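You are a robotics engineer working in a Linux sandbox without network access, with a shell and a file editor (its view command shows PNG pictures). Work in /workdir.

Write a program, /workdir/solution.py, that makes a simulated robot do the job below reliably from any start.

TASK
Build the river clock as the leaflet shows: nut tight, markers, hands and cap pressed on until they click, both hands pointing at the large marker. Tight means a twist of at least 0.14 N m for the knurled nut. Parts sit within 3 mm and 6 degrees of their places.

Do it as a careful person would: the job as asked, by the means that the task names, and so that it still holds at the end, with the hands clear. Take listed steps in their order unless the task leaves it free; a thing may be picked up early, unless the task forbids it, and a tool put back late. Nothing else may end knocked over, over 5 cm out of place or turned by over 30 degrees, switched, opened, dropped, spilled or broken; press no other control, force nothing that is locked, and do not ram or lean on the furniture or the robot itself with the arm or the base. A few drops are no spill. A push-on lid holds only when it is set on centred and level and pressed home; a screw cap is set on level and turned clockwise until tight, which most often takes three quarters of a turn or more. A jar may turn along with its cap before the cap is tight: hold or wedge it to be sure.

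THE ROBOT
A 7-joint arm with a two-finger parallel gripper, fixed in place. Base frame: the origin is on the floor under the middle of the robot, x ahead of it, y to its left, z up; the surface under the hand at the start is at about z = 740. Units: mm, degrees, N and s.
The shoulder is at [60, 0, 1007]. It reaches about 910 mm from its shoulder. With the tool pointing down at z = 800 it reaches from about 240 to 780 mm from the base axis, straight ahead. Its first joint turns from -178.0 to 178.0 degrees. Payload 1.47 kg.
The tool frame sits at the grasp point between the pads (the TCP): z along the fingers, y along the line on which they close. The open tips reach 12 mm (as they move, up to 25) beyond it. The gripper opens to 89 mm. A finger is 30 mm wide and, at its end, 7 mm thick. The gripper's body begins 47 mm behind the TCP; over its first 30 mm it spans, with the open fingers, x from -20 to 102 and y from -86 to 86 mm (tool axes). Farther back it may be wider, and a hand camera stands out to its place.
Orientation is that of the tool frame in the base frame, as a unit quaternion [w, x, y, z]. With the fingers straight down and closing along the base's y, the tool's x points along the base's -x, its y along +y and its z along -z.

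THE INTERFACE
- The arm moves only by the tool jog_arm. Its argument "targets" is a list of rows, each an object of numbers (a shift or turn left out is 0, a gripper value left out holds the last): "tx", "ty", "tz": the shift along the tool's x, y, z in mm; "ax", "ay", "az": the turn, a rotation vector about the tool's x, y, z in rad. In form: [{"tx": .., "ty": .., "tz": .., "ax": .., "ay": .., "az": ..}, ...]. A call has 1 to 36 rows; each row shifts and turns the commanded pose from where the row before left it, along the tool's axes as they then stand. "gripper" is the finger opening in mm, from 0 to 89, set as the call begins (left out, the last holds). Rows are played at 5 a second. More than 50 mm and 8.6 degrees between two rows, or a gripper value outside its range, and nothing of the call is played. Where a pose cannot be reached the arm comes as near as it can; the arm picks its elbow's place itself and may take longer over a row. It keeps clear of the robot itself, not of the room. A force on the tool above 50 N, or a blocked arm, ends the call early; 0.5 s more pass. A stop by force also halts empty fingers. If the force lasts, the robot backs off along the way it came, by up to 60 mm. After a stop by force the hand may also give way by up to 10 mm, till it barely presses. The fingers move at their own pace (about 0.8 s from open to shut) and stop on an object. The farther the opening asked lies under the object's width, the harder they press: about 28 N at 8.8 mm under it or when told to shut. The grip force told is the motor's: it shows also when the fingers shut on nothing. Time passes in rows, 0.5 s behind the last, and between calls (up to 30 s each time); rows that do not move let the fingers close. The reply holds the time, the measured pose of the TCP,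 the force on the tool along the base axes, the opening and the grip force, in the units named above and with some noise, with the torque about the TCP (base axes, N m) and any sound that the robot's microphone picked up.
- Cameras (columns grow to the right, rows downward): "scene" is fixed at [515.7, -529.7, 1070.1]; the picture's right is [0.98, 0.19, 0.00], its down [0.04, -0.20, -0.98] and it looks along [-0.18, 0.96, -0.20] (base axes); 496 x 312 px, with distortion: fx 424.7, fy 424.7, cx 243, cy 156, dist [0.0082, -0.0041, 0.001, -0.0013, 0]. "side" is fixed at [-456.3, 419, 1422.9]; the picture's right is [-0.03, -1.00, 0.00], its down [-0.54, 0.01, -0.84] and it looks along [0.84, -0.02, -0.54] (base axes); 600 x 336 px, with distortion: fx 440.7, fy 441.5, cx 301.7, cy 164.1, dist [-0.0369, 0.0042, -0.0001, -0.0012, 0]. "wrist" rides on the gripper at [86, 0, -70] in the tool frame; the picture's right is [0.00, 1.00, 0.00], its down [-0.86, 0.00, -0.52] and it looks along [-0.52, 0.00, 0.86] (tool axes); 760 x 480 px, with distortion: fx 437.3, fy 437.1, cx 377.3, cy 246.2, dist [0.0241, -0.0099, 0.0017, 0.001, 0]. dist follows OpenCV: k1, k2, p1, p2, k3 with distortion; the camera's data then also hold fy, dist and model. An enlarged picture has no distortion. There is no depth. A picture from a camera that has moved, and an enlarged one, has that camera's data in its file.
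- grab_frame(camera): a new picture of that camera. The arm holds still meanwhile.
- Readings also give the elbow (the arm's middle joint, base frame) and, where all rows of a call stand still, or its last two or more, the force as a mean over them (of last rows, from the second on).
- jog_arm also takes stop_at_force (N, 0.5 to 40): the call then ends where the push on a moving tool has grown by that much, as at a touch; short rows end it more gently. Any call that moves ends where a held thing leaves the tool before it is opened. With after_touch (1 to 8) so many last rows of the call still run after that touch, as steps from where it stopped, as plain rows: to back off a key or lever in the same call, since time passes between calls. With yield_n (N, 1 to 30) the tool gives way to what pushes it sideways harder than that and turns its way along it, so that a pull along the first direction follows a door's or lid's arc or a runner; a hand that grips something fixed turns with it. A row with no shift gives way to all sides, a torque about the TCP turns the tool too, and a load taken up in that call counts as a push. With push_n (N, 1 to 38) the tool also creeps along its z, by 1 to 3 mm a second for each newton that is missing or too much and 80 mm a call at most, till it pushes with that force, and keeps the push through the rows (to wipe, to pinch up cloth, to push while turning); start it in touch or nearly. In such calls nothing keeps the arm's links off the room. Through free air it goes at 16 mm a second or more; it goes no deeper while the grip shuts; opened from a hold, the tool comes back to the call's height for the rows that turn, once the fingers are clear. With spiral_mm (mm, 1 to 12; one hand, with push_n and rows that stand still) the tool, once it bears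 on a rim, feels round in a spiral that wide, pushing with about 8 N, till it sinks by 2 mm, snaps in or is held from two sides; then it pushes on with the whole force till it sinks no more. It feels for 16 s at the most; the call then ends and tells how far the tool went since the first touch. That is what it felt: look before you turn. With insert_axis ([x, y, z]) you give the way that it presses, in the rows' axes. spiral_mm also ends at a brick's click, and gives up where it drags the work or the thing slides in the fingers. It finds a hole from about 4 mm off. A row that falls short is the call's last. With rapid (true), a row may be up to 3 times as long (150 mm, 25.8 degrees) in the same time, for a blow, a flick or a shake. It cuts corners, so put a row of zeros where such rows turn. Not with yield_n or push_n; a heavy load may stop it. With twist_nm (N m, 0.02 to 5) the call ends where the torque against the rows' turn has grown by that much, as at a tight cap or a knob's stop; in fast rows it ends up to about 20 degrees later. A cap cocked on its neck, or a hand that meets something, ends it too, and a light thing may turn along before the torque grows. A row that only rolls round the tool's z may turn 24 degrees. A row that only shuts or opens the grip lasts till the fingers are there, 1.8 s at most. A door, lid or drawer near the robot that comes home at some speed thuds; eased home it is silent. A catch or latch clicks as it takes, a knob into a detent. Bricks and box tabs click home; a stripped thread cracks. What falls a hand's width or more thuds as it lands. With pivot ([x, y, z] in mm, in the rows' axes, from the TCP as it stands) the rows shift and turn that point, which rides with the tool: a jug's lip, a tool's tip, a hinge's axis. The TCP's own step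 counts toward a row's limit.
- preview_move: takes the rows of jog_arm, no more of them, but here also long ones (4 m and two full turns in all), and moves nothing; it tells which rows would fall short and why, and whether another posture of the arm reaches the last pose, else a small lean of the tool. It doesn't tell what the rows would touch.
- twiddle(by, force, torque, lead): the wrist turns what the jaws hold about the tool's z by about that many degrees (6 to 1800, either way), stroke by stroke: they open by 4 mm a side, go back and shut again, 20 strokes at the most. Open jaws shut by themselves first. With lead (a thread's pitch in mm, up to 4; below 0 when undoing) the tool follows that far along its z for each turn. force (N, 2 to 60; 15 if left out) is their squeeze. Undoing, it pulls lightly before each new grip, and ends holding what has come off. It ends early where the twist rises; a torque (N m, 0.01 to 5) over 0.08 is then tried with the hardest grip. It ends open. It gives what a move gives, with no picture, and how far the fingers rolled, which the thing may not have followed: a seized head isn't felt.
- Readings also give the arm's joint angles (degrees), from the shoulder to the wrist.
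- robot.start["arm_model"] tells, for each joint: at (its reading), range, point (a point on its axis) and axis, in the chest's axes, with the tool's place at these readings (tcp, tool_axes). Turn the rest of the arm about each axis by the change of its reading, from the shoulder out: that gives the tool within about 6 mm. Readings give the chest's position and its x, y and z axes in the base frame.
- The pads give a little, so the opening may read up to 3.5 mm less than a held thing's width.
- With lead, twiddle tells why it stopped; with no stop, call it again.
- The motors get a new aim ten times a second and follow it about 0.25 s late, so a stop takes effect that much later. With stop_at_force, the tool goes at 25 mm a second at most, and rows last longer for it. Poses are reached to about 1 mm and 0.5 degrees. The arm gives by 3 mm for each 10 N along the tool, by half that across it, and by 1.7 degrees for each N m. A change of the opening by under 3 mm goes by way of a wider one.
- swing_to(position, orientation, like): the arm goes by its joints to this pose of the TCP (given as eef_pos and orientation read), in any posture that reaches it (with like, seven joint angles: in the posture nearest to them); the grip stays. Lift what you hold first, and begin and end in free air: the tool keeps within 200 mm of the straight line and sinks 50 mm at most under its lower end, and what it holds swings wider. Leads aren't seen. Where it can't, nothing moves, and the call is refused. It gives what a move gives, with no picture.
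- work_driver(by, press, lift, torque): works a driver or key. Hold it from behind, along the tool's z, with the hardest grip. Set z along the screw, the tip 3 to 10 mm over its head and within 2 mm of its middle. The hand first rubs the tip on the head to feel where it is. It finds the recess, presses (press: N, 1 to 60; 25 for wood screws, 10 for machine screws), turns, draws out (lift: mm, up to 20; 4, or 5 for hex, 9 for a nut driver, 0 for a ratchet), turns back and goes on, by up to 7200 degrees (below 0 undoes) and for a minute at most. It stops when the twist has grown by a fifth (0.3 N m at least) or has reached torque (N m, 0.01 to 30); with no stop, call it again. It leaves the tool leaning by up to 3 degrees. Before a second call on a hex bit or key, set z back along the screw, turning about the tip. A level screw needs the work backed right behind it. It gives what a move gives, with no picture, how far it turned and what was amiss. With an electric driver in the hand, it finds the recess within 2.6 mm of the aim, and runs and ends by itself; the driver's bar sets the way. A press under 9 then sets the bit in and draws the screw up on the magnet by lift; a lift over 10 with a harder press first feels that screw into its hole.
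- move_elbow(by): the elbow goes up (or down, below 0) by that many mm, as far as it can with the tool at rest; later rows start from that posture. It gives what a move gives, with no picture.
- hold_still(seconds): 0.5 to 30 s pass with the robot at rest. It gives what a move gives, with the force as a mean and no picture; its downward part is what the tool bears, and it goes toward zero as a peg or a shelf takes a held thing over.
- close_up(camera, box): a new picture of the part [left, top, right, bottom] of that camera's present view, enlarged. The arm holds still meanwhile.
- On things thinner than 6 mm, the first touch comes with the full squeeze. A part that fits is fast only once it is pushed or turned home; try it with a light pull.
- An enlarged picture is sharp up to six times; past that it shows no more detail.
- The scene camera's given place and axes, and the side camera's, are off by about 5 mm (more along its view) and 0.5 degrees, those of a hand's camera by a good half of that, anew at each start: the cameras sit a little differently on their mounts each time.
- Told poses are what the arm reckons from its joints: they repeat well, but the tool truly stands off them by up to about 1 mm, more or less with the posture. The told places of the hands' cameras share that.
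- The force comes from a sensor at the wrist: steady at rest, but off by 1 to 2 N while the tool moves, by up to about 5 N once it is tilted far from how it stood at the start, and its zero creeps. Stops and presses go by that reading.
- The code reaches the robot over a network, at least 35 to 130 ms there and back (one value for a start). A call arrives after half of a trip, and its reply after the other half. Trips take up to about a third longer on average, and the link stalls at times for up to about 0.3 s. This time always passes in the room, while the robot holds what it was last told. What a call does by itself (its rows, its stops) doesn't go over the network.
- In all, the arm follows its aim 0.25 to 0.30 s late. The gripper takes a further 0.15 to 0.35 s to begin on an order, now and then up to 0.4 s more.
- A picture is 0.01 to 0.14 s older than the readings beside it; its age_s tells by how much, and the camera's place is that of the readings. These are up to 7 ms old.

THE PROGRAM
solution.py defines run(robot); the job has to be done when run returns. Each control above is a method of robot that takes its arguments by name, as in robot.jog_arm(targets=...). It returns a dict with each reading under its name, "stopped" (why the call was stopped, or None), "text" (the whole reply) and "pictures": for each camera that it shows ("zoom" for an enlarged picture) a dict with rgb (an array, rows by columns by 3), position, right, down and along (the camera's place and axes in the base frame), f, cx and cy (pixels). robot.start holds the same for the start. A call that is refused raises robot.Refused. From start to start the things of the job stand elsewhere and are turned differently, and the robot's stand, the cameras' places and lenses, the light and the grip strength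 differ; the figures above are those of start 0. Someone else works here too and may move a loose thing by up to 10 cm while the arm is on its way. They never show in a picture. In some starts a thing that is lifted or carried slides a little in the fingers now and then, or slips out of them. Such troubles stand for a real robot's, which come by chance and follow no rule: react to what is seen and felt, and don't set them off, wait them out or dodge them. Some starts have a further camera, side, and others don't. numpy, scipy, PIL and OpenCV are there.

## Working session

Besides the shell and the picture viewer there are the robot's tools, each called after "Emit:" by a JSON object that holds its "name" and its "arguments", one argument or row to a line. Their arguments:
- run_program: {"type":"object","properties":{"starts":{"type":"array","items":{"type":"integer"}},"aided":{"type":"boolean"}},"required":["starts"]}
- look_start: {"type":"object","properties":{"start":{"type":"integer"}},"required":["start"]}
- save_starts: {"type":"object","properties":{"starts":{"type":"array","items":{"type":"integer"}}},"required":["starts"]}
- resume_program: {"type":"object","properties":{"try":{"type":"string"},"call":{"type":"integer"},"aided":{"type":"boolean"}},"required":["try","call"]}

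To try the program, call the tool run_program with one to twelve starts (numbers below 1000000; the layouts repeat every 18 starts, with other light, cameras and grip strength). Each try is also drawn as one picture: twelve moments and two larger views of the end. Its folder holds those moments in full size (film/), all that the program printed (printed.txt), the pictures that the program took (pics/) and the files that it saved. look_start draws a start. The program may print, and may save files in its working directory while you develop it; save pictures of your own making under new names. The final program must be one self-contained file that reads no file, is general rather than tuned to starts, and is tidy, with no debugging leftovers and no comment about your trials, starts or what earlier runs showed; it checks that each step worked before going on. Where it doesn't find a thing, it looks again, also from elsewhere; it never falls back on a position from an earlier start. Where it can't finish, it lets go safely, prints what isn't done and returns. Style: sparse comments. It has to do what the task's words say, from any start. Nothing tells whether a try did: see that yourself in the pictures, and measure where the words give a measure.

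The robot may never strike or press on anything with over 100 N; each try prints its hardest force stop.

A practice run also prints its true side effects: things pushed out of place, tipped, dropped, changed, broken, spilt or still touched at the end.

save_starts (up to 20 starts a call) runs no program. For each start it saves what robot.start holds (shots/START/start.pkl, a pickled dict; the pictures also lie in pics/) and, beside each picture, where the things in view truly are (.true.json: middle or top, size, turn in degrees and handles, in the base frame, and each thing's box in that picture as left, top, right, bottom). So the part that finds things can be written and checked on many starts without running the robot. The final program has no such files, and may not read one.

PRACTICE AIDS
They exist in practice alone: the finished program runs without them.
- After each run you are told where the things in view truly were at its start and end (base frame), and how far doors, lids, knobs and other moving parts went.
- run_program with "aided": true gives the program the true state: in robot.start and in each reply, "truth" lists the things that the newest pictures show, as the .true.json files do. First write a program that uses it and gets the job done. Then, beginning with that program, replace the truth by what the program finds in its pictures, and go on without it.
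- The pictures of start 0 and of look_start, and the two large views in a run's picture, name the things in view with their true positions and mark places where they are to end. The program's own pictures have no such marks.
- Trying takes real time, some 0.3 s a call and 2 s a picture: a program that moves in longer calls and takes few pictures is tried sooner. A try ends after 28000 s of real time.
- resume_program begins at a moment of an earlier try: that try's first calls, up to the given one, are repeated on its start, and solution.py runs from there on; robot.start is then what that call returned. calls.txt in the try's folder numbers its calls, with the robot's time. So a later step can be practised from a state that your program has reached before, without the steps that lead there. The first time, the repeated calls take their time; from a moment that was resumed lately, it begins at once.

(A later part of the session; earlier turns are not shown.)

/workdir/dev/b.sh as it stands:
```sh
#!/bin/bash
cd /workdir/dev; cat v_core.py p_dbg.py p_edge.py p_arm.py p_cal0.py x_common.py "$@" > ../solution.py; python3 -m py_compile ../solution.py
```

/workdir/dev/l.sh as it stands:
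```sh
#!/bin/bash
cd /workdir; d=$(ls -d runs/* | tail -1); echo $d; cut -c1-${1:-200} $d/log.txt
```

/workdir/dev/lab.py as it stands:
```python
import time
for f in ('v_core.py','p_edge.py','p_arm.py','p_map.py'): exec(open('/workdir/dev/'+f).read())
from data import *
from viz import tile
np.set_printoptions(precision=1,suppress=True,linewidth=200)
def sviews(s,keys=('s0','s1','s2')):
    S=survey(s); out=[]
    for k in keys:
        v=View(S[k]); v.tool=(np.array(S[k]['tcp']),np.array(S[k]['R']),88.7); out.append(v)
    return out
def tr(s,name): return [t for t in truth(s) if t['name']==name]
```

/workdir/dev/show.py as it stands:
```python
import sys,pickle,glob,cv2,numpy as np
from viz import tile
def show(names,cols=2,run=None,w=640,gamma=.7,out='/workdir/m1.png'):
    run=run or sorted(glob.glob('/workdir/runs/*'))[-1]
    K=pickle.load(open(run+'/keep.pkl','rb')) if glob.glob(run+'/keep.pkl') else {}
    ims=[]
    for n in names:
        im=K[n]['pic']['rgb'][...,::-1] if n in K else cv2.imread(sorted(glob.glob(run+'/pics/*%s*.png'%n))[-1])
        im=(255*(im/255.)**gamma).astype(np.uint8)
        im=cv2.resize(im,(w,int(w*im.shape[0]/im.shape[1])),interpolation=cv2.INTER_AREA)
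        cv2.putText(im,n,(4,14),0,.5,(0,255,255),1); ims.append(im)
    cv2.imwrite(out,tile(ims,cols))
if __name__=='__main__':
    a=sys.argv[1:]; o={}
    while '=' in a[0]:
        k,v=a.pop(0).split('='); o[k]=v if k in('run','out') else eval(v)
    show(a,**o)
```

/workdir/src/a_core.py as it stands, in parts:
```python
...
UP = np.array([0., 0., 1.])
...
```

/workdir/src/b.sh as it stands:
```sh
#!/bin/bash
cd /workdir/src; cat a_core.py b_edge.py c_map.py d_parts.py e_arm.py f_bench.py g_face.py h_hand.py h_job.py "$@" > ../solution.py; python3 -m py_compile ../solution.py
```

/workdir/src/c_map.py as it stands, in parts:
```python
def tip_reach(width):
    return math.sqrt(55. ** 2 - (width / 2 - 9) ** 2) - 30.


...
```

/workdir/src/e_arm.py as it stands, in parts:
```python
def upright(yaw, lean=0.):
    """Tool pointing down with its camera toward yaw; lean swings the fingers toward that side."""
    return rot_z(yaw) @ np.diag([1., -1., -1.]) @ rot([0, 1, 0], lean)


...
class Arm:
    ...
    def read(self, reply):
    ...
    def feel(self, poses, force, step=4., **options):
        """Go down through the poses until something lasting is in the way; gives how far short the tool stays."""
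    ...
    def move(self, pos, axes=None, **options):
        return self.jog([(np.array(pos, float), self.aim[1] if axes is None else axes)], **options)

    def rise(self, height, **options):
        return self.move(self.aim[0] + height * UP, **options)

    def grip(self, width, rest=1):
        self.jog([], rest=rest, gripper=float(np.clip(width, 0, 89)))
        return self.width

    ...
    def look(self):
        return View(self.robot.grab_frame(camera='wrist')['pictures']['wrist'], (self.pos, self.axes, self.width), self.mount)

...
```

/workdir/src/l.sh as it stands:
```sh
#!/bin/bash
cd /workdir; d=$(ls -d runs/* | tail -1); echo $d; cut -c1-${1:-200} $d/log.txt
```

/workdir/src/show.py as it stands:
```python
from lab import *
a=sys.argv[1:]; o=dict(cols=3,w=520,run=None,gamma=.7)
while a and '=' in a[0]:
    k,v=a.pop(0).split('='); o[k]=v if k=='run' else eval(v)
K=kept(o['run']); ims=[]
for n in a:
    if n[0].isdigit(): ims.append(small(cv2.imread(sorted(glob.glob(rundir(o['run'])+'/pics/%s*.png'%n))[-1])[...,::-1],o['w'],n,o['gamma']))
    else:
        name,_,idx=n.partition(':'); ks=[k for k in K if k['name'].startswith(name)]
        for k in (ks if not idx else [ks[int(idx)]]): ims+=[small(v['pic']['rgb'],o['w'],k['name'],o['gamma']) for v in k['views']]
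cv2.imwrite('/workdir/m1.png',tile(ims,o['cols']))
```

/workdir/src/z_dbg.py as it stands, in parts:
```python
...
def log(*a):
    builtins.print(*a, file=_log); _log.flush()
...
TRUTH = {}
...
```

```bash
cd /workdir; for s in 124 148 1 5 11 17; do echo == $s; grep -E '^(\* (DROPPED|STEP FAILED|tilted)|!!)' runs/035_start$s/log.txt | grep -v ': dropped' | uniq | cut -c1-110 | awk '!s[$0]++'; done
```

```text
== 124
* DROPPED movement 1 22
* DROPPED washer 6 15
!! washer: the fingers missed the washer
* STEP FAILED washer the washer could not be fitted
* DROPPED nut 14 18
!! nut: the nut cannot be taken where it is
!! nut: no nut could be found and taken
* STEP FAILED nut the nut could not be fitted
* DROPPED marker at 3 0 11
* DROPPED marker at 6 8 10
* tilted small hour marker [414.0, 447.0, 790.0] 90 [783.0, 797.0]
* DROPPED marker at 9 2 19
* tilted small hour marker [657.0, 275.0, 746.0] 90 [739.0, 753.0]
!! marker at 9: no way to bring the small marker to its place
* DROPPED marker at 12 3 11
* tilted large hour marker [529.0, 387.0, 748.0] 180 [740.0, 757.0]
* DROPPED hour hand 1 13
!! minute hand: the fingers missed the minute hand
* STEP FAILED minute hand the minute hand could not be fitted
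* DROPPED cap 5 9
* tilted center cap [461.0, 433.0, 790.0] 84 [782.0, 798.0]
!! cap: the cap slid in the fingers
* tilted center cap [386.0, 346.0, 746.0] 84 [738.0, 754.0]
!! cap: the cap cannot be taken where it is
* STEP FAILED cap the cap could not be fitted
!! the hour hand clicked but is not seen in its place
== 148
* DROPPED movement 5 9
* tilted clock movement [545.0, 375.0, 791.0] 11 [752.0, 829.0]
* DROPPED washer 15 17
* tilted washer [554.0, 386.0, 794.0] 39 [786.0, 803.0]
!! washer: no washer could be found and taken
* STEP FAILED washer the washer could not be fitted
* DROPPED nut 10 17
* DROPPED marker at 3 2 13
* DROPPED marker at 6 2 13
* DROPPED marker at 9 16 20
!! marker at 9: no small marker could be found and taken
* STEP FAILED marker at 9 the marker at 9 could not be fitted
* DROPPED marker at 12 8 13
* DROPPED hour hand 6 15
* tilted hour hand [647.0, 264.0, 746.0] 90 [736.0, 757.0]
!! hour hand: no hour hand could be found and taken
* STEP FAILED hour hand the hour hand could not be fitted
* DROPPED minute hand 5 10
!! minute hand: no minute hand could be found and taken
* STEP FAILED minute hand the minute hand could not be fitted
* DROPPED cap 9 11
* tilted hour hand [640.0, 262.0, 746.0] 90 [736.0, 757.0]
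!! cap: no cap could be found and taken
* STEP FAILED cap the cap could not be fitted
!! The clock is built.
== 1
* DROPPED movement 10 22
* tilted clock movement [416.0, 274.0, 762.0] 106 [726.0, 799.0]
!! movement: the small marker is in the way
* STEP FAILED movement the movement could not be fitted
!! Stopped: the movement could not be fitted. Not done: movement, face, washer, nut, marker at 3, marker at 6,
== 5
* DROPPED movement 9 17
* tilted clock movement [403.0, 423.0, 792.0] 11 [752.0, 832.0]
!! movement: the fingers met something beside the movement
* tilted clock movement [402.0, 423.0, 792.0] 11 [752.0, 832.0]
* DROPPED nut 14 18
* tilted knurled nut [379.0, 407.0, 795.0] 90 [780.0, 810.0]
!! nut: no nut could be found and taken
* STEP FAILED nut the nut could not be fitted
* DROPPED marker at 3 1 15
* tilted small hour marker [483.0, 72.0, 746.0] 90 [738.0, 755.0]
* DROPPED marker at 6 10 11
* tilted small hour marker [340.0, 376.0, 788.0] 40 [776.0, 800.0]
* tilted knurled nut [379.0, 407.0, 795.0] 90 [780.0, 811.0]
!! marker at 6: no way to bring the small marker to its place
* tilted small hour marker [340.0, 376.0, 788.0] 41 [776.0, 800.0]
* STEP FAILED marker at 6 the marker at 6 could not be fitted
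* DROPPED marker at 9 8 11
* DROPPED marker at 12 14 16
* tilted large hour marker [421.0, 469.0, 790.0] 41 [778.0, 802.0]
* tilted small hour marker [339.0, 376.0, 788.0] 41 [776.0, 800.0]
* tilted knurled nut [378.0, 407.0, 795.0] 90 [780.0, 810.0]
!! marker at 12: the large marker cannot be taken where it is
!! marker at 12: the fingers missed the large marker
* STEP FAILED marker at 12 the marker at 12 could not be fitted
* DROPPED hour hand 10 12
* tilted small hour marker [338.0, 377.0, 788.0] 41 [776.0, 800.0]
* tilted knurled nut [379.0, 407.0, 795.0] 90 [779.0, 811.0]
!! hour hand: the fingers missed the hour hand
* STEP FAILED hour hand the hour hand could not be fitted
!! minute hand: the fingers missed the minute hand
* DROPPED minute hand 2 17
* DROPPED cap 4 5
* tilted small hour marker [298.0, 435.0, 790.0] 90 [781.0, 799.0]
* tilted knurled nut [379.0, 407.0, 795.0] 90 [779.0, 810.0]
!! The clock is built.
== 11
* DROPPED movement 0 16
* tilted clock movement [467.0, 314.0, 768.0] 90 [740.0, 796.0]
!! movement: the small marker is in the way
* STEP FAILED movement the movement could not be fitted
!! Stopped: the movement could not be fitted. Not done: movement, face, washer, nut, marker at 3, marker at 6,
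== 17
* DROPPED movement 7 10
* tilted clock movement [340.0, 387.0, 790.0] 9 [752.0, 828.0]
* DROPPED washer 8 17
!! washer: the fingers missed the washer
* tilted small hour marker [511.0, 207.0, 749.0] 180 [740.0, 757.0]
* STEP FAILED washer the washer could not be fitted
* DROPPED nut 2 18
* DROPPED marker at 6 4 14
* tilted small hour marker [447.0, 207.0, 746.0] 90 [738.0, 754.0]
* DROPPED marker at 9 4 21
* tilted small hour marker [578.0, 182.0, 746.0] 90 [737.0, 755.0]
* DROPPED marker at 12 5 13
* tilted large hour marker [480.0, 288.0, 748.0] 180 [740.0, 757.0]
* DROPPED hour hand 11 15
* tilted hour hand [381.0, 375.0, 788.0] 180 [784.0, 792.0]
!! hour hand: the hour hand does not click
* tilted hour hand [557.0, 176.0, 744.0] 180 [740.0, 749.0]
!! hour hand: the hour hand slipped out of the fingers
* STEP FAILED hour hand the hour hand could not be fitted
* DROPPED minute hand 4 17
* tilted hour hand [352.0, 397.0, 800.0] 174 [794.0, 807.0]
* DROPPED cap 1 11
* tilted hour hand [352.0, 397.0, 801.0] 176 [795.0, 807.0]
!! The clock is built.
```

```bash
cd /workdir; grep -B3 -H "left the tool" runs/0[2-3]*/log.txt 2>/dev/null | grep -E ' #[0-9]+' | sed -E 's/^runs\///; s/\/log.txt//; s/ d .* w / w /' | cut -c1-150 | head -40; echo; grep -B5 -E 'missed the (minute|washer)' runs/035_start124/log.txt | grep -vE '^--' | cut -c1-170 | sed -n '1,6p;19,24p'
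```

```text
028_start121- #203 316 grip<take 515.0,282.6,775.8 y31.8,-0.0 w 12.4 28
028_start121- #204 316 take<fetch 515.3,282.5,797.9 y31.8,-0.0 w 12.4 28
028_start121: #206 319 go<lower 491.0,375.6,825.7 y45.0,-0.1 w 0.0 23 stopped in row 7: the held thing left the tool; the commanded pose is now the me
028_start148- #255 377 grip<take 665.6,1.6,774.8 y0.0,0.1 w 12.5 27
028_start148- #256 378 take<fetch 665.1,1.7,797.8 y0.0,0.1 w 12.5 28
028_start148: #258 380 go<lower 584.6,233.3,816.0 y24.6,0.2 w 0.0 21 stopped in row 8: the held thing left the tool; the commanded pose is now the mea
029_start124- #29 60 grip<take 643.6,103.5,769.9 y36.8,0.2 w 56.1 28
029_start124- #30 61 take<fetch 643.8,103.6,791.9 y36.8,0.2 w 56.1 27
029_start124: #32 64 go<lower 498.6,386.0,812.7 y43.1,-0.2 w 15.9 3 stopped in row 12: the held thing left the tool; the commanded pose is now the mea
032_start21- #114 459  487.4,384.9,819.3 y89.0,0.2 w 14.5 1
032_start21- #115 460  483.6,386.2,810.3 y81.0,0.1 w 34.5 16
032_start21- #116 461  484.1,386.7,809.7 y73.3,0.6 w 34.8 17
032_start21: #117 462  486.7,387.4,815.9 y68.2,1.0 w 27.2 17 stopped in row 1: the held thing left the tool; the commanded pose is now the measured on
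034_start116- #234 379 take<fetch 487.8,259.1,797.1 y30.9,-0.1 w 12.4 28
034_start116: #235 381 go<lower 386.7,340.6,830.4 y43.9,-0.1 w 0.0 23 stopped in row 8: the held thing left the tool; the commanded pose is now the me
034_start148- #31 58 take<fetch 738.0,315.3,790.2 y40.3,12.0 w 55.9 28
034_start148: #32 61 go<set_down 538.3,292.1,821.4 y38.9,12.3 w 0.0 20 stopped in row 10: the held thing left the tool; the commanded pose is now the 

* locate True washer 515.3,355.6,739.3 0.0 axis 0.0,0.0,1.0 TRUE-est 1.7,0.4,0.7 yaw -135.0 tilt 0
 #138 244 _jog<go 514.4,362.5,770.8 y98.0,0.1 d 0.0,-0.1,-0.1 F -0.2,0.2,0.0 T -0.05,-0.03,0.01 w 32.1 0
 #139 246 _jog<feel 514.2,362.7,763.5 y98.0,0.1 d -0.2,0.1,2.9 F -0.3,0.0,0.9 T -0.05,-0.01,0.01 w 32.1 0 stopped in row 6: TOUCH
 #140 247 _jog<take 514.1,362.6,764.7 y98.0,0.1 d -0.1,-0.1,0.2 F -0.2,0.2,0.2 T -0.04,-0.05,0.01 w 32.1 0
 #141 249 _jog<grip 514.0,362.7,764.8 y98.0,-0.3 d -0.2,0.0,0.3 F -0.3,0.1,0.6 T -0.03,-0.04,0.01 w 0.0 22
!! washer: the fingers missed the washer
 #643 1140 _jog<go 726.5,387.5,815.5 y29.3,21.8 d -0.6,0.2,0.3 F 0.5,1.1,1.8 T -0.17,0.12,-0.04 w 39.6 0
* locate True minute hand 746.9,382.6,744.9 71.9 axis 0.0,0.0,1.0 TRUE-est 1.3,-0.5,-4.9 yaw -18.0 tilt 0
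 #645 1143 _jog<go 748.3,383.3,782.7 y29.3,22.0 d -0.5,-0.4,-0.0 F 0.4,1.2,1.9 T -0.20,0.13,-0.04 w 26.7 0
 #646 1144 _jog<feel 749.5,383.6,776.2 y29.3,22.0 d 0.7,-0.1,-0.3 F 0.4,1.1,1.8 T -0.18,0.13,-0.04 w 26.7 0
 #647 1146 _jog<grip 749.6,383.6,777.8 y29.3,22.1 d 0.8,-0.1,1.3 F 0.5,1.3,3.0 T -0.17,0.13,-0.04 w 0.0 22
!! minute hand: the fingers missed the minute hand
```

```bash
cd /workdir; grep -E '^\* locate.*(washer|minute)' runs/035_start124/log.txt | cut -c1-130;  grep -B6 -E 'missed the (minute)' runs/035_start124/log.txt | cut -c1-170 | head -7; cd src; python3 show.py cols=2 w=520 run=035_start124 'locate minute hand:0'
```

```text
* locate True washer 587.7,219.9,766.0 0.0 axis 0.0,0.0,1.0 TRUE-est 1.3,0.1,0.0 yaw -133.0 tilt 0
* locate True washer 515.3,355.6,739.3 0.0 axis 0.0,0.0,1.0 TRUE-est 1.7,0.4,0.7 yaw -135.0 tilt 0
* locate False washer 382.2,531.5,784.3 0.0 axis 0.0,0.0,1.0 TRUE-est 132.8,-175.5,-44.3 yaw -136.0 tilt 0
* locate True washer 514.2,356.4,741.9 0.0 axis 0.0,0.0,1.0 TRUE-est 0.8,-0.4,-1.9 yaw -136.0 tilt 0
* locate True minute hand 745.4,382.1,745.4 73.8 axis 0.0,0.0,1.0 TRUE-est 1.5,-0.2,-5.4 yaw -16.0 tilt 0
* locate True minute hand 746.9,382.6,744.9 71.9 axis 0.0,0.0,1.0 TRUE-est 1.3,-0.5,-4.9 yaw -18.0 tilt 0
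* locate True minute hand 749.9,383.8,745.0 73.9 axis 0.0,0.0,1.0 TRUE-est 1.1,0.0,-5.0 yaw -16.0 tilt 0
 #620 1099 _jog<go 701.6,344.7,815.7 y99.2,21.9 d 0.6,0.3,0.5 F 0.9,1.1,0.1 T -0.08,0.11,0.06 w 39.9 0
 #622 1102 _jog<go 725.3,386.4,814.9 y29.5,22.0 d 0.2,0.2,-0.3 F 0.5,0.8,1.7 T -0.15,0.14,-0.02 w 39.9 0
* locate True minute hand 745.4,382.1,745.4 73.8 axis 0.0,0.0,1.0 TRUE-est 1.5,-0.2,-5.4 yaw -16.0 tilt 0
 #624 1105 _jog<go 747.1,383.2,782.8 y29.0,22.0 d -0.3,0.1,-0.4 F 0.3,1.1,1.7 T -0.18,0.12,-0.05 w 26.7 0
 #625 1106 _jog<feel 747.1,382.9,777.2 y29.0,22.1 d -0.3,-0.2,0.3 F 0.2,1.0,1.7 T -0.17,0.09,-0.03 w 26.7 0
 #626 1108 _jog<grip 747.5,382.6,777.8 y29.0,22.1 d 0.1,-0.5,0.9 F -0.0,1.2,2.6 T -0.15,0.12,-0.03 w 0.0 22
!! minute hand: the fingers missed the minute hand
```

View /workdir/m1.png

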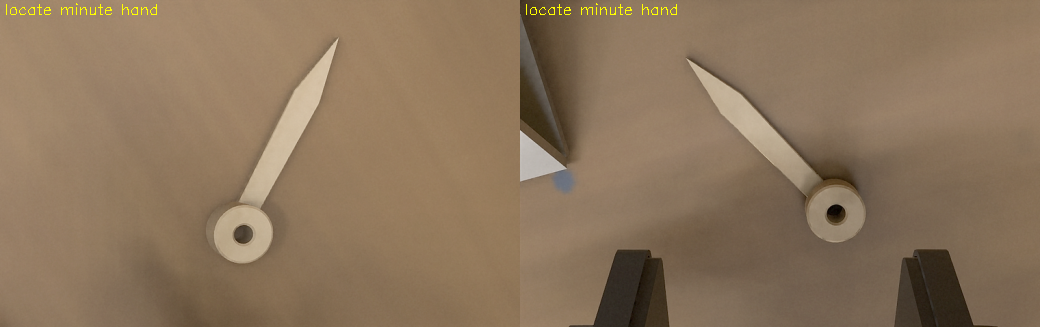

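```bash
cd /workdir/src; sed -n '138,142p' ../runs/035_start124/calls.txt | cut -c1-120; cat > z_exp.py <<'EOF'
def run(robot):
    arm = Arm(robot); P = np.array([515.3, 356.2, 740.])
    def truth():
        arm.look(); t = [t for t in TRUTH['last'] if t['name'] == 'washer']
        log('* washer', t and (t[0]['centre'], t[0]['tilt']))
        if t: P[:2] = np.array(t[0]['centre'][:2]) - [1, 0]
    for lean, offset, press in ((0, 0, 0), (0, 0, 1.5), (0, 0, 4), (10, -13, 0), (10, -13, 2), (25, -13, 0), (25, -13, 2)):
        axes = upright(98, lean); pos = P - axes @ [offset, 0, tip_reach(32)] + (15 + offset) * math.sin(math.radians(lean)) * UP
        arm.move(pos + 30 * UP, axes, gripper=32., rest=2); truth()
        pos = P - axes @ [offset, 0, tip_reach(32)] + (15 + offset) * math.sin(math.radians(lean)) * UP
        arm.move(pos + 6 * UP, axes, rest=1)
        arm.feel([(pos - 4 * UP, axes)], 2.5, step=2)
        if press: arm.rise(-press, rest=1)
        w = arm.grip(0, rest=2); log('* RESULT', lean, offset, press, w, arm.push)
        if w > 20:
            arm.rise(20, step=8, rest=2); log('* LIFTED', arm.width); truth(); arm.rise(-19, step=5)
        arm.rise(1); arm.grip(32); arm.rise(20)
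EOF
./b.sh z_dbg.py z_exp.py
```

```text
138 244.4 s jog_arm
139 246.3 s jog_arm
140 247.4 s jog_arm
141 249.0 s jog_arm
142 250.4 s jog_arm
```

Emit:
{"name": "resume_program", "arguments": {
  "try": "035_start124",
  "call": 137,
  "aided": true
}}

```text
start 124: the program ran to its end; ended at 311 s after 62 calls; force stops 0; side effects: none; picture: runs/036_start124/film.png
truly, at the start (base frame, mm): clock movement middle [645.0, 103.0, 774.0], turned 37.0 degrees; clock face middle [313.0, 674.0, 771.0], turned -25.0 degrees; washer middle [616.0, 176.0, 767.0], turned -135.0 degrees; large hour marker middle [532.0, 260.0, 758.0], turned -135.0 degrees; small hour marker middle [426.0, 287.0, 748.0], turned -16.0 degrees; small hour marker middle [701.0, 231.0, 748.0], turned -62.0 degrees; small hour marker middle [466.0, 254.0, 748.0], turned 88.0 degrees; knurled nut middle [639.0, 398.0, 744.0], turned 148.0 degrees; hour hand middle [650.0, 326.0, 744.0], turned -84.0 degrees; minute hand middle [753.0, 403.0, 744.0], turned -16.0 degrees; center cap middle [532.0, 343.0, 745.0], turned -136.0 degrees; drilled block middle [559.0, 233.0, 753.0], turned -45.0 degrees
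truly, at the end (base frame, mm): clock movement middle [449.0, 492.0, 786.0], turned 135.0 degrees; clock face middle [453.0, 497.0, 777.0], turned -43.0 degrees; washer middle [514.0, 359.0, 741.0], turned -147.0 degrees; large hour marker middle [501.0, 299.0, 758.0], turned -132.0 degrees; small hour marker middle [426.0, 287.0, 748.0], turned -16.0 degrees; small hour marker middle [701.0, 231.0, 748.0], turned -62.0 degrees; small hour marker middle [466.0, 254.0, 748.0], turned 88.0 degrees; knurled nut middle [639.0, 398.0, 744.0], turned 148.0 degrees; hour hand middle [650.0, 326.0, 744.0], turned -84.0 degrees; minute hand middle [753.0, 403.0, 744.0], turned -16.0 degrees; center cap middle [518.0, 330.0, 745.0], turned 141.0 degrees; drilled block middle [528.0, 274.0, 753.0], turned -42.0 degrees; leaflet middle [645.0, 659.0, 873.0], turned -45.0 degrees; drying rest middle [310.0, 669.0, 752.0], turned -37.0 degrees
```

```bash
cd /workdir/src; ./l.sh | grep -E '^(\*|runs)|grip' | cut -c1-150
```

```text
runs/036_start124
* washer ([517.0, 356.0, 741.0], 0)
 #6 248 grip 515.9,356.5,771.8 y98.1,-0.2 d -0.7,-0.6,-0.5 F -0.1,0.2,1.1 T -0.02,-0.04,0.01 w 0.0 22
* RESULT 0 0 0 0.0 -2.2199999999999998
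 #8 250 grip 516.2,356.3,773.0 y98.1,-0.2 d -0.4,-0.8,-0.3 F -0.3,0.1,0.2 T -0.03,-0.07,0.01 w 32.1 0
* washer ([517.0, 356.0, 741.0], 0)
 #16 259 grip 515.2,356.6,764.5 y97.9,0.4 d 0.3,0.8,2.4 F -1.2,-0.1,5.7 T -0.08,0.02,0.01 w 0.0 22
* RESULT 0 0 1.5 0.0 1.5600000000000005
 #18 262 grip 515.1,356.5,764.5 y97.8,0.3 d 0.2,0.7,1.4 F -0.1,0.2,0.8 T -0.05,-0.05,0.01 w 32.1 0
* washer ([517.0, 357.0, 741.0], 0)
 #25 270 grip 517.3,358.7,764.6 y97.9,0.4 d 1.4,1.5,5.1 F -1.6,-0.8,8.1 T -0.10,-0.04,0.00 w 0.0 22
* RESULT 0 0 4 0.0 7.8999999999999995
 #27 272 grip 517.3,358.5,765.1 y97.9,0.4 d 1.4,1.3,4.6 F 0.1,0.2,1.2 T -0.07,-0.03,0.01 w 32.1 0
* washer ([513.0, 357.0, 741.0], 0)
 #33 279 grip 510.8,365.5,766.6 y97.9,10.0 d -0.3,-0.1,0.7 F -0.6,0.2,1.6 T -0.06,-0.01,0.00 w 0.0 23
* RESULT 10 -13 0 0.0 2.04
 #35 281 grip 510.7,365.4,766.6 y98.4,10.0 d -0.4,-0.2,-0.3 F 0.0,0.3,0.4 T -0.04,-0.02,0.01 w 32.1 0
* washer ([509.0, 357.0, 741.0], 0)
 #42 289 grip 507.7,366.4,765.9 y98.4,10.1 d 1.1,1.0,2.1 F -0.7,-0.3,4.6 T -0.09,-0.02,0.00 w 0.0 22
* RESULT 10 -13 2 0.0 4.61
 #44 291 grip 507.0,365.6,765.7 y98.4,10.1 d 0.4,0.2,0.9 F 0.6,0.5,2.5 T -0.10,0.04,0.02 w 31.5 0
* washer ([507.0, 357.0, 741.0], 0)
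 #50 298 grip 505.6,358.7,768.8 y97.7,25.2 d -0.1,0.1,1.0 F -0.3,0.4,1.2 T -0.01,0.07,0.03 w 0.0 21
* RESULT 25 -13 0 0.0 2.02
 #52 301 grip 505.7,358.5,769.1 y97.7,25.2 d 0.0,-0.1,0.3 F 0.2,0.5,0.1 T -0.01,0.03,0.03 w 32.1 0
* washer ([513.0, 358.0, 741.0], 0)
 #59 308 grip 512.7,360.1,768.2 y98.2,25.2 d 0.4,0.2,2.3 F -1.3,-0.4,4.3 T -0.01,0.08,0.05 w 0.0 21 stopped in row 2: the held thing left the tool; th
* RESULT 25 -13 2 0.0 5.08
 #61 311 grip 512.4,359.8,769.2 y98.2,25.2 d -0.3,-0.3,0.0 F 0.3,0.5,-0.7 T 0.00,0.03,0.03 w 32.1 0
```

```bash
cd /workdir/src; ./l.sh | sed -n '4,8p' | cut -c1-150; python3 - <<'EOF'
s=open('z_exp.py').read()
s=s.replace("for lean, offset, press in ((0, 0, 0), (0, 0, 1.5), (0, 0, 4), (10, -13, 0), (10, -13, 2), (25, -13, 0), (25, -13, 2)):","for lean, offset, press, goal in ((0, 0, 0, 24), (0, 0, 0, 23.5), (0, 0, 1.5, 23), (0, 0, 3, 22), (0, 0, 8, 22), (15, -14, 1, 23.5), (15, -14, 3, 22.5), (30, -15, 2, 23)):")
s=s.replace("w = arm.grip(0, rest=2); log('* RESULT', lean, offset, press, w, arm.push)","w = arm.grip(goal, rest=3); log('* RESULT', lean, offset, press, goal, w, arm.reply['grip_force'], arm.push)")
s=s.replace("if w > 20:","if w > goal + .4:")
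s=s.replace("arm.move(pos + 6 * UP, axes, rest=1)","arm.move(pos + 6 * UP, axes, rest=3)")
open('z_exp.py','w').write(s)
EOF
./b.sh z_dbg.py z_exp.py
```

```text
* washer ([517.0, 356.0, 741.0], 0)
 #4 245  516.2,356.8,772.4 y98.1,-0.2 d 0.2,0.8,1.8 F -0.1,0.8,3.3 T -0.05,-0.09,0.01 w 32.1 0
 #5 246 feel 516.6,357.1,772.3 y98.1,-0.2 d 0.6,1.1,11.7 F 0.0,0.4,2.2 T -0.05,-0.07,0.02 w 32.1 0 stopped in row 3: TOUCH
 #6 248 grip 515.9,356.5,771.8 y98.1,-0.2 d -0.7,-0.6,-0.5 F -0.1,0.2,1.1 T -0.02,-0.04,0.01 w 0.0 22
* RESULT 0 0 0 0.0 -2.2199999999999998
```

Emit:
{"name": "resume_program", "arguments": {
  "try": "035_start124",
  "call": 137,
  "aided": true
}}

```text
start 124: the program ran to its end; ended at 339 s after 84 calls; force stops 0; side effects: none; picture: runs/037_start124/film.png
truly, at the start (base frame, mm): clock movement middle [645.0, 103.0, 774.0], turned 37.0 degrees; clock face middle [313.0, 674.0, 771.0], turned -25.0 degrees; washer middle [616.0, 176.0, 767.0], turned -135.0 degrees; large hour marker middle [532.0, 260.0, 758.0], turned -135.0 degrees; small hour marker middle [426.0, 287.0, 748.0], turned -16.0 degrees; small hour marker middle [701.0, 231.0, 748.0], turned -62.0 degrees; small hour marker middle [466.0, 254.0, 748.0], turned 88.0 degrees; knurled nut middle [639.0, 398.0, 744.0], turned 148.0 degrees; hour hand middle [650.0, 326.0, 744.0], turned -84.0 degrees; minute hand middle [753.0, 403.0, 744.0], turned -16.0 degrees; center cap middle [532.0, 343.0, 745.0], turned -136.0 degrees; drilled block middle [559.0, 233.0, 753.0], turned -45.0 degrees
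truly, at the end (base frame, mm): clock movement middle [449.0, 492.0, 786.0], turned 135.0 degrees; clock face middle [453.0, 497.0, 777.0], turned -43.0 degrees; washer middle [520.0, 359.0, 741.0], turned -149.0 degrees; large hour marker middle [502.0, 300.0, 758.0], turned -132.0 degrees; small hour marker middle [426.0, 287.0, 748.0], turned -16.0 degrees; small hour marker middle [701.0, 231.0, 748.0], turned -62.0 degrees; small hour marker middle [466.0, 254.0, 748.0], turned 88.0 degrees; knurled nut middle [639.0, 398.0, 744.0], turned 148.0 degrees; hour hand middle [650.0, 326.0, 744.0], turned -84.0 degrees; minute hand middle [753.0, 403.0, 744.0], turned -16.0 degrees; center cap middle [518.0, 336.0, 745.0], turned -138.0 degrees; drilled block middle [529.0, 275.0, 753.0], turned -43.0 degrees; leaflet middle [645.0, 659.0, 873.0], turned -45.0 degrees; drying rest middle [310.0, 669.0, 752.0], turned -37.0 degrees
```

```bash
cd /workdir/src; ./l.sh | grep -E '^(\*|runs)|grip' | grep -v 'w 3[12]' | cut -c1-150
```

```text
runs/037_start124
* washer ([517.0, 356.0, 741.0], 0)
 #6 249 grip 515.9,355.4,764.1 y98.1,-0.1 d 0.0,0.0,0.3 F -0.3,0.1,0.8 T -0.04,-0.05,0.00 w 24.0 1
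* RESULT 0 0 0 24 24.0 0.8 -1.5299999999999998
* washer ([517.0, 356.0, 741.0], 0)
 #14 258 grip 516.2,356.7,764.4 y98.0,0.2 d -0.2,0.0,0.9 F 0.1,0.2,1.4 T -0.04,-0.05,0.01 w 23.1 1
* RESULT 0 0 0 23.5 23.1 0.6 1.3900000000000001
* washer ([517.0, 356.0, 741.0], 0)
 #23 268 grip 515.4,356.6,765.0 y97.7,0.2 d 0.0,1.0,2.6 F -1.9,-0.5,5.3 T -0.07,0.03,0.01 w 21.6 1
* RESULT 0 0 1.5 23 21.6 1.2 5.46
* washer ([517.0, 356.0, 741.0], 0)
 #32 279 grip 516.3,357.2,764.3 y98.3,0.2 d -0.2,0.6,3.9 F -1.9,-0.7,6.3 T -0.08,0.03,0.01 w 23.1 3
* RESULT 0 0 3 22 23.1 3.2 6.43
* LIFTED 21.6
* washer ([518.0, 356.0, 741.0], 0)
* washer ([518.0, 358.0, 741.0], 0)
 #44 293 grip 518.4,359.1,763.9 y98.0,0.0 d 1.5,1.4,8.5 F -4.0,-3.2,13.6 T -0.20,0.14,0.00 w 23.7 3
* RESULT 0 0 8 22 23.7 3.2 13.75
* LIFTED 25.2
* washer ([517.0, 357.0, 741.0], 0)
* washer ([519.0, 359.0, 741.0], 0)
 #56 308 grip 516.1,366.2,766.8 y98.0,14.7 d -0.8,-0.3,1.2 F -0.2,0.1,2.5 T -0.07,0.03,0.01 w 23.7 1
* RESULT 15 -14 1 23.5 23.7 0.6 3.3099999999999996
* washer ([519.0, 359.0, 741.0], 0)
 #65 318 grip 516.8,366.4,767.0 y98.0,15.2 d 0.2,0.5,3.3 F -2.2,-1.1,5.8 T -0.14,0.15,0.01 w 23.1 2
* RESULT 15 -14 3 22.5 23.1 1.5 6.3999999999999995
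* LIFTED 22.8
* washer ([519.0, 359.0, 741.0], 0)
* washer ([519.0, 359.0, 741.0], 0)
 #78 333 grip 518.3,360.1,768.5 y97.8,30.0 d -0.2,0.2,2.3 F -1.0,-0.3,3.8 T -0.04,0.19,0.07 w 23.7 1
* RESULT 30 -15 2 23 23.7 1.3 4.83
* LIFTED 23.1
* washer ([519.0, 359.0, 741.0], 0)
```

```bash
cd /workdir/src; python3 - <<'EOF'
s=open('z_exp.py').read()
a=s.index("for lean, offset"); b=s.index(":\n",a)
s=s[:a]+"for lean, offset, press, goal in ((0, 0, 1, 20), (0, 0, 1, 17), (0, 0, 1, 14), (0, 0, 4, 19), (0, 0, 4, 16), (0, 0, 10, 18), (45, -15, 1, 20), (45, -15, 4, 18), (60, -15, 2, 19))"+s[b:]
s=s.replace("if w > goal + .4:","if w > goal + 1 or arm.reply['grip_force'] > 3:").replace("upright(98, lean)","upright(75, lean)")
open('z_exp.py','w').write(s)
EOF
./b.sh z_dbg.py z_exp.py
```

```text
(no output)
```

Emit:
{"name": "resume_program", "arguments": {
  "try": "035_start124",
  "call": 137,
  "aided": true
}}

```text
start 124: the program ran to its end; ended at 333 s after 82 calls; force stops 0; side effects: none; picture: runs/038_start124/film.png
truly, at the start (base frame, mm): clock movement middle [645.0, 103.0, 774.0], turned 37.0 degrees; clock face middle [313.0, 674.0, 771.0], turned -25.0 degrees; washer middle [616.0, 176.0, 767.0], turned -135.0 degrees; large hour marker middle [532.0, 260.0, 758.0], turned -135.0 degrees; small hour marker middle [426.0, 287.0, 748.0], turned -16.0 degrees; small hour marker middle [701.0, 231.0, 748.0], turned -62.0 degrees; small hour marker middle [466.0, 254.0, 748.0], turned 88.0 degrees; knurled nut middle [639.0, 398.0, 744.0], turned 148.0 degrees; hour hand middle [650.0, 326.0, 744.0], turned -84.0 degrees; minute hand middle [753.0, 403.0, 744.0], turned -16.0 degrees; center cap middle [532.0, 343.0, 745.0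], turned -136.0 degrees; drilled block middle [559.0, 233.0, 753.0], turned -45.0 degrees
truly, at the end (base frame, mm): clock movement middle [449.0, 492.0, 786.0], turned 135.0 degrees; clock face middle [453.0, 497.0, 777.0], turned -43.0 degrees; washer middle [507.0, 360.0, 741.0], turned -141.0 degrees; large hour marker middle [502.0, 300.0, 758.0], turned -133.0 degrees; small hour marker middle [426.0, 287.0, 748.0], turned -16.0 degrees; small hour marker middle [701.0, 231.0, 748.0], turned -62.0 degrees; small hour marker middle [466.0, 254.0, 748.0], turned 88.0 degrees; knurled nut middle [639.0, 398.0, 744.0], turned 148.0 degrees; hour hand middle [650.0, 326.0, 744.0], turned -84.0 degrees; minute hand middle [753.0, 403.0, 744.0], turned -16.0 degrees; center cap middle [521.0, 347.0, 745.0], turned -138.0 degrees; drilled block middle [529.0, 275.0, 753.0], turned -43.0 degrees; leaflet middle [645.0, 659.0, 873.0], turned -45.0 degrees; drying rest middle [310.0, 669.0, 752.0], turned -37.0 degrees
```

```bash
cd /workdir/src; ./l.sh | grep -E '^(\*|runs)|grip' | grep -v 'w 3[12]' | cut -c1-110 | uniq
```

```text
runs/038_start124
* washer ([517.0, 356.0, 741.0], 0)
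 #7 250 grip 516.9,355.5,773.0 y74.8,0.0 d 0.7,-0.7,1.4 F 0.7,-0.3,3.0 T -0.11,-0.13,0.01 w 20.1 0
* RESULT 0 0 1 20 20.1 0.4 0.41999999999999993
* washer ([516.0, 357.0, 741.0], 0)
 #16 259 grip 516.2,356.3,773.3 y74.8,0.1 d 0.9,-0.4,1.5 F 0.6,-0.6,3.0 T -0.11,-0.10,0.02 w 17.1 1
* RESULT 0 0 1 17 17.1 1.0 -0.14000000000000012
* washer ([515.0, 357.0, 741.0], 0)
 #25 269 grip 514.8,356.5,772.9 y75.0,0.3 d 1.2,0.0,1.3 F 0.2,-0.6,3.2 T -0.13,-0.11,0.01 w 14.4 1
* RESULT 0 0 1 14 14.4 0.8 -0.75
* washer ([514.0, 358.0, 741.0], 0)
 #34 278 grip 516.5,358.2,773.4 y75.0,0.5 d 2.8,-0.1,4.6 F 1.2,-1.7,7.2 T -0.20,-0.18,0.01 w 19.2 1
* RESULT 0 0 4 19 19.2 1.2 3.43
* washer ([512.0, 358.0, 741.0], 0)
 #43 288 grip 514.2,357.7,773.1 y74.8,0.3 d 3.6,-1.2,4.3 F 1.1,-1.0,7.0 T -0.20,-0.16,0.03 w 16.5 2
* RESULT 0 0 4 16 16.5 1.6 2.9800000000000004
* washer ([511.0, 359.0, 741.0], 0)
 #52 299 grip 516.2,358.0,773.0 y74.5,0.3 d 6.1,-1.7,10.2 F 3.0,-1.2,13.0 T -0.27,-0.27,0.02 w 18.0 2
* RESULT 0 0 10 18 18.0 2.0 8.950000000000001
* washer ([511.0, 359.0, 741.0], 0)
 #61 310 grip 509.5,350.6,776.8 y74.8,45.2 d 1.1,-2.0,0.8 F 1.3,0.6,2.5 T 0.01,-0.06,0.01 w 20.7 1
* RESULT 45 -15 1 20 20.7 0.6 -1.5899999999999999
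* washer ([509.0, 359.0, 741.0], 0)
 #70 319 grip 509.4,349.9,776.8 y74.4,44.9 d 3.6,-1.6,4.0 F 2.5,-0.1,6.8 T 0.00,-0.16,0.00 w 18.3 2
* RESULT 45 -15 4 18 18.3 1.9 1.42
* washer ([508.0, 360.0, 741.0], 0)
 #79 330 grip 504.8,345.7,772.9 y75.0,60.0 d 1.3,-1.2,1.5 F 1.8,1.5,3.6 T 0.08,-0.06,0.05 w 18.9 1
* RESULT 60 -15 2 19 18.9 1.4 -0.3899999999999997
```

```bash
cd /workdir/src; python3 - <<'EOF'
s=open('z_exp.py').read()
a=s.index("for lean, offset"); b=s.index(":\n",a)
s=s[:a]+"for lean, offset, press, goal in ((0, -8, 1, 20), (0, -8, 1, 17), (0, -8, 1, 14), (0, -8, 4, 19), (0, -8, 4, 16), (0, -8, 10, 18), (45, -15, 1, 22), (45, -15, 1, 18), (45, -15, 4, 18), (60, -15, 2, 19))"+s[b:]
s=s.replace("upright(75, lean)","upright(95, lean)").replace("    def truth():","    arm.rise(30)\n    def truth():")
open('z_exp.py','w').write(s)
EOF
./b.sh z_dbg.py z_exp.py
```

```text
(no output)
```

Emit:
{"name": "resume_program", "arguments": {
  "try": "035_start124",
  "call": 137,
  "aided": true
}}

```text
start 124: the program ran to its end; ended at 369 s after 111 calls; force stops 0; side effects: none; picture: runs/039_start124/film.png
truly, at the start (base frame, mm): clock movement middle [645.0, 103.0, 774.0], turned 37.0 degrees; clock face middle [313.0, 674.0, 771.0], turned -25.0 degrees; washer middle [616.0, 176.0, 767.0], turned -135.0 degrees; large hour marker middle [532.0, 260.0, 758.0], turned -135.0 degrees; small hour marker middle [426.0, 287.0, 748.0], turned -16.0 degrees; small hour marker middle [701.0, 231.0, 748.0], turned -62.0 degrees; small hour marker middle [466.0, 254.0, 748.0], turned 88.0 degrees; knurled nut middle [639.0, 398.0, 744.0], turned 148.0 degrees; hour hand middle [650.0, 326.0, 744.0], turned -84.0 degrees; minute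 hand middle [753.0, 403.0, 744.0], turned -16.0 degrees; center cap middle [532.0, 343.0, 745.0], turned -136.0 degrees; drilled block middle [559.0, 233.0, 753.0], turned -45.0 degrees
truly, at the end (base frame, mm): clock movement middle [449.0, 492.0, 786.0], turned 135.0 degrees; clock face middle [453.0, 497.0, 777.0], turned -43.0 degrees; washer middle [526.0, 360.0, 741.0], turned -148.0 degrees; large hour marker middle [503.0, 300.0, 758.0], turned -133.0 degrees; small hour marker middle [426.0, 287.0, 748.0], turned -16.0 degrees; small hour marker middle [701.0, 231.0, 748.0], turned -62.0 degrees; small hour marker middle [466.0, 254.0, 748.0], turned 88.0 degrees; knurled nut middle [639.0, 398.0, 744.0], turned 148.0 degrees; hour hand middle [650.0, 326.0, 744.0], turned -84.0 degrees; minute hand middle [753.0, 403.0, 744.0], turned -16.0 degrees; center cap middle [532.0, 342.0, 745.0], turned -136.0 degrees; drilled block middle [529.0, 276.0, 753.0], turned -43.0 degrees; leaflet middle [645.0, 659.0, 873.0], turned -45.0 degrees; drying rest middle [310.0, 669.0, 752.0], turned -37.0 degrees
```

```bash
cd /workdir/src; ./l.sh | grep -E '^(\*|runs)|grip' | grep -v 'w 3[12]' | cut -c1-110 | uniq
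```

```text
runs/039_start124
* washer ([517.0, 356.0, 741.0], 0)
 #8 251 grip 514.5,364.6,765.2 y94.9,-0.1 d -0.4,0.5,2.5 F -1.6,-0.3,4.9 T -0.07,0.04,-0.01 w 20.4 1
* RESULT 0 -8 1 20 20.4 0.7 5.0
* washer ([517.0, 356.0, 741.0], 0)
 #17 261 grip 515.8,364.4,765.3 y94.8,0.0 d 0.1,0.6,2.8 F -0.7,-0.2,3.8 T -0.05,-0.03,0.01 w 16.5 0 stopped in
* RESULT 0 -8 1 17 16.5 0.1 4.13
* washer ([518.0, 356.0, 741.0], 0)
 #26 272 grip 516.5,364.5,765.4 y94.8,-0.1 d 0.3,0.8,2.9 F -0.6,-0.0,3.5 T -0.06,-0.01,0.01 w 14.1 0 stopped i
* RESULT 0 -8 1 14 14.1 0.1 3.69
* washer ([518.0, 356.0, 741.0], 0)
 #35 282 grip 517.5,365.9,765.2 y94.9,0.1 d 0.6,1.8,5.7 F -2.6,-0.9,8.8 T -0.15,0.04,-0.01 w 19.2 2
* RESULT 0 -8 4 19 19.2 1.5 8.940000000000001
* washer ([520.0, 357.0, 741.0], 0)
 #44 292 grip 518.8,366.6,765.2 y95.4,0.0 d 1.0,1.2,5.7 F -2.2,-0.9,8.8 T -0.20,0.01,-0.01 w 15.9 0
* RESULT 0 -8 4 16 15.9 0.4 8.95
* washer ([521.0, 357.0, 741.0], 0)
 #53 303 grip 520.7,366.0,764.0 y95.1,0.1 d 1.5,1.7,10.4 F -4.8,-3.4,16.1 T -0.22,0.11,0.03 w 23.1 13
* RESULT 0 -8 10 18 23.1 13.2 16.39
* LIFTED 17.7
* washer ([523.0, 358.0, 741.0], 0)
* washer ([526.0, 360.0, 741.0], 0)
 #66 319 grip 525.2,353.5,767.9 y95.1,45.1 d -0.1,0.0,1.2 F -0.1,0.2,1.9 T 0.15,0.12,0.11 w 23.1 4
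* RESULT 45 -15 1 22 23.1 3.5 3.34
* LIFTED 23.1
* washer ([525.0, 359.0, 759.0], 0)
* washer ([526.0, 360.0, 741.0], 0)
 #79 334 grip 525.8,353.3,767.9 y95.0,45.2 d 0.1,0.0,1.3 F 0.1,0.5,1.5 T 0.12,0.10,0.08 w 23.1 12
* RESULT 45 -15 1 18 23.1 11.6 2.99
* LIFTED 22.8
* washer ([526.0, 359.0, 759.0], 0)
* washer ([526.0, 359.0, 741.0], 0)
 #92 348 grip 526.0,351.8,767.8 y95.1,45.3 d 0.7,-0.1,4.2 F -1.6,-1.8,7.6 T 0.09,0.23,0.11 w 23.1 13
* RESULT 45 -15 4 18 23.1 13.3 9.06
* LIFTED 23.1
* washer ([526.0, 359.0, 757.0], 0)
* washer ([526.0, 360.0, 741.0], 0)
 #105 363 grip 525.6,346.2,765.4 y95.2,60.5 d -1.1,-0.7,1.8 F -0.1,1.0,1.7 T 0.25,0.14,0.14 w 23.1 10
* RESULT 60 -15 2 19 23.1 10.0 3.59
* LIFTED 23.1
* washer ([526.0, 360.0, 759.0], 0)
```

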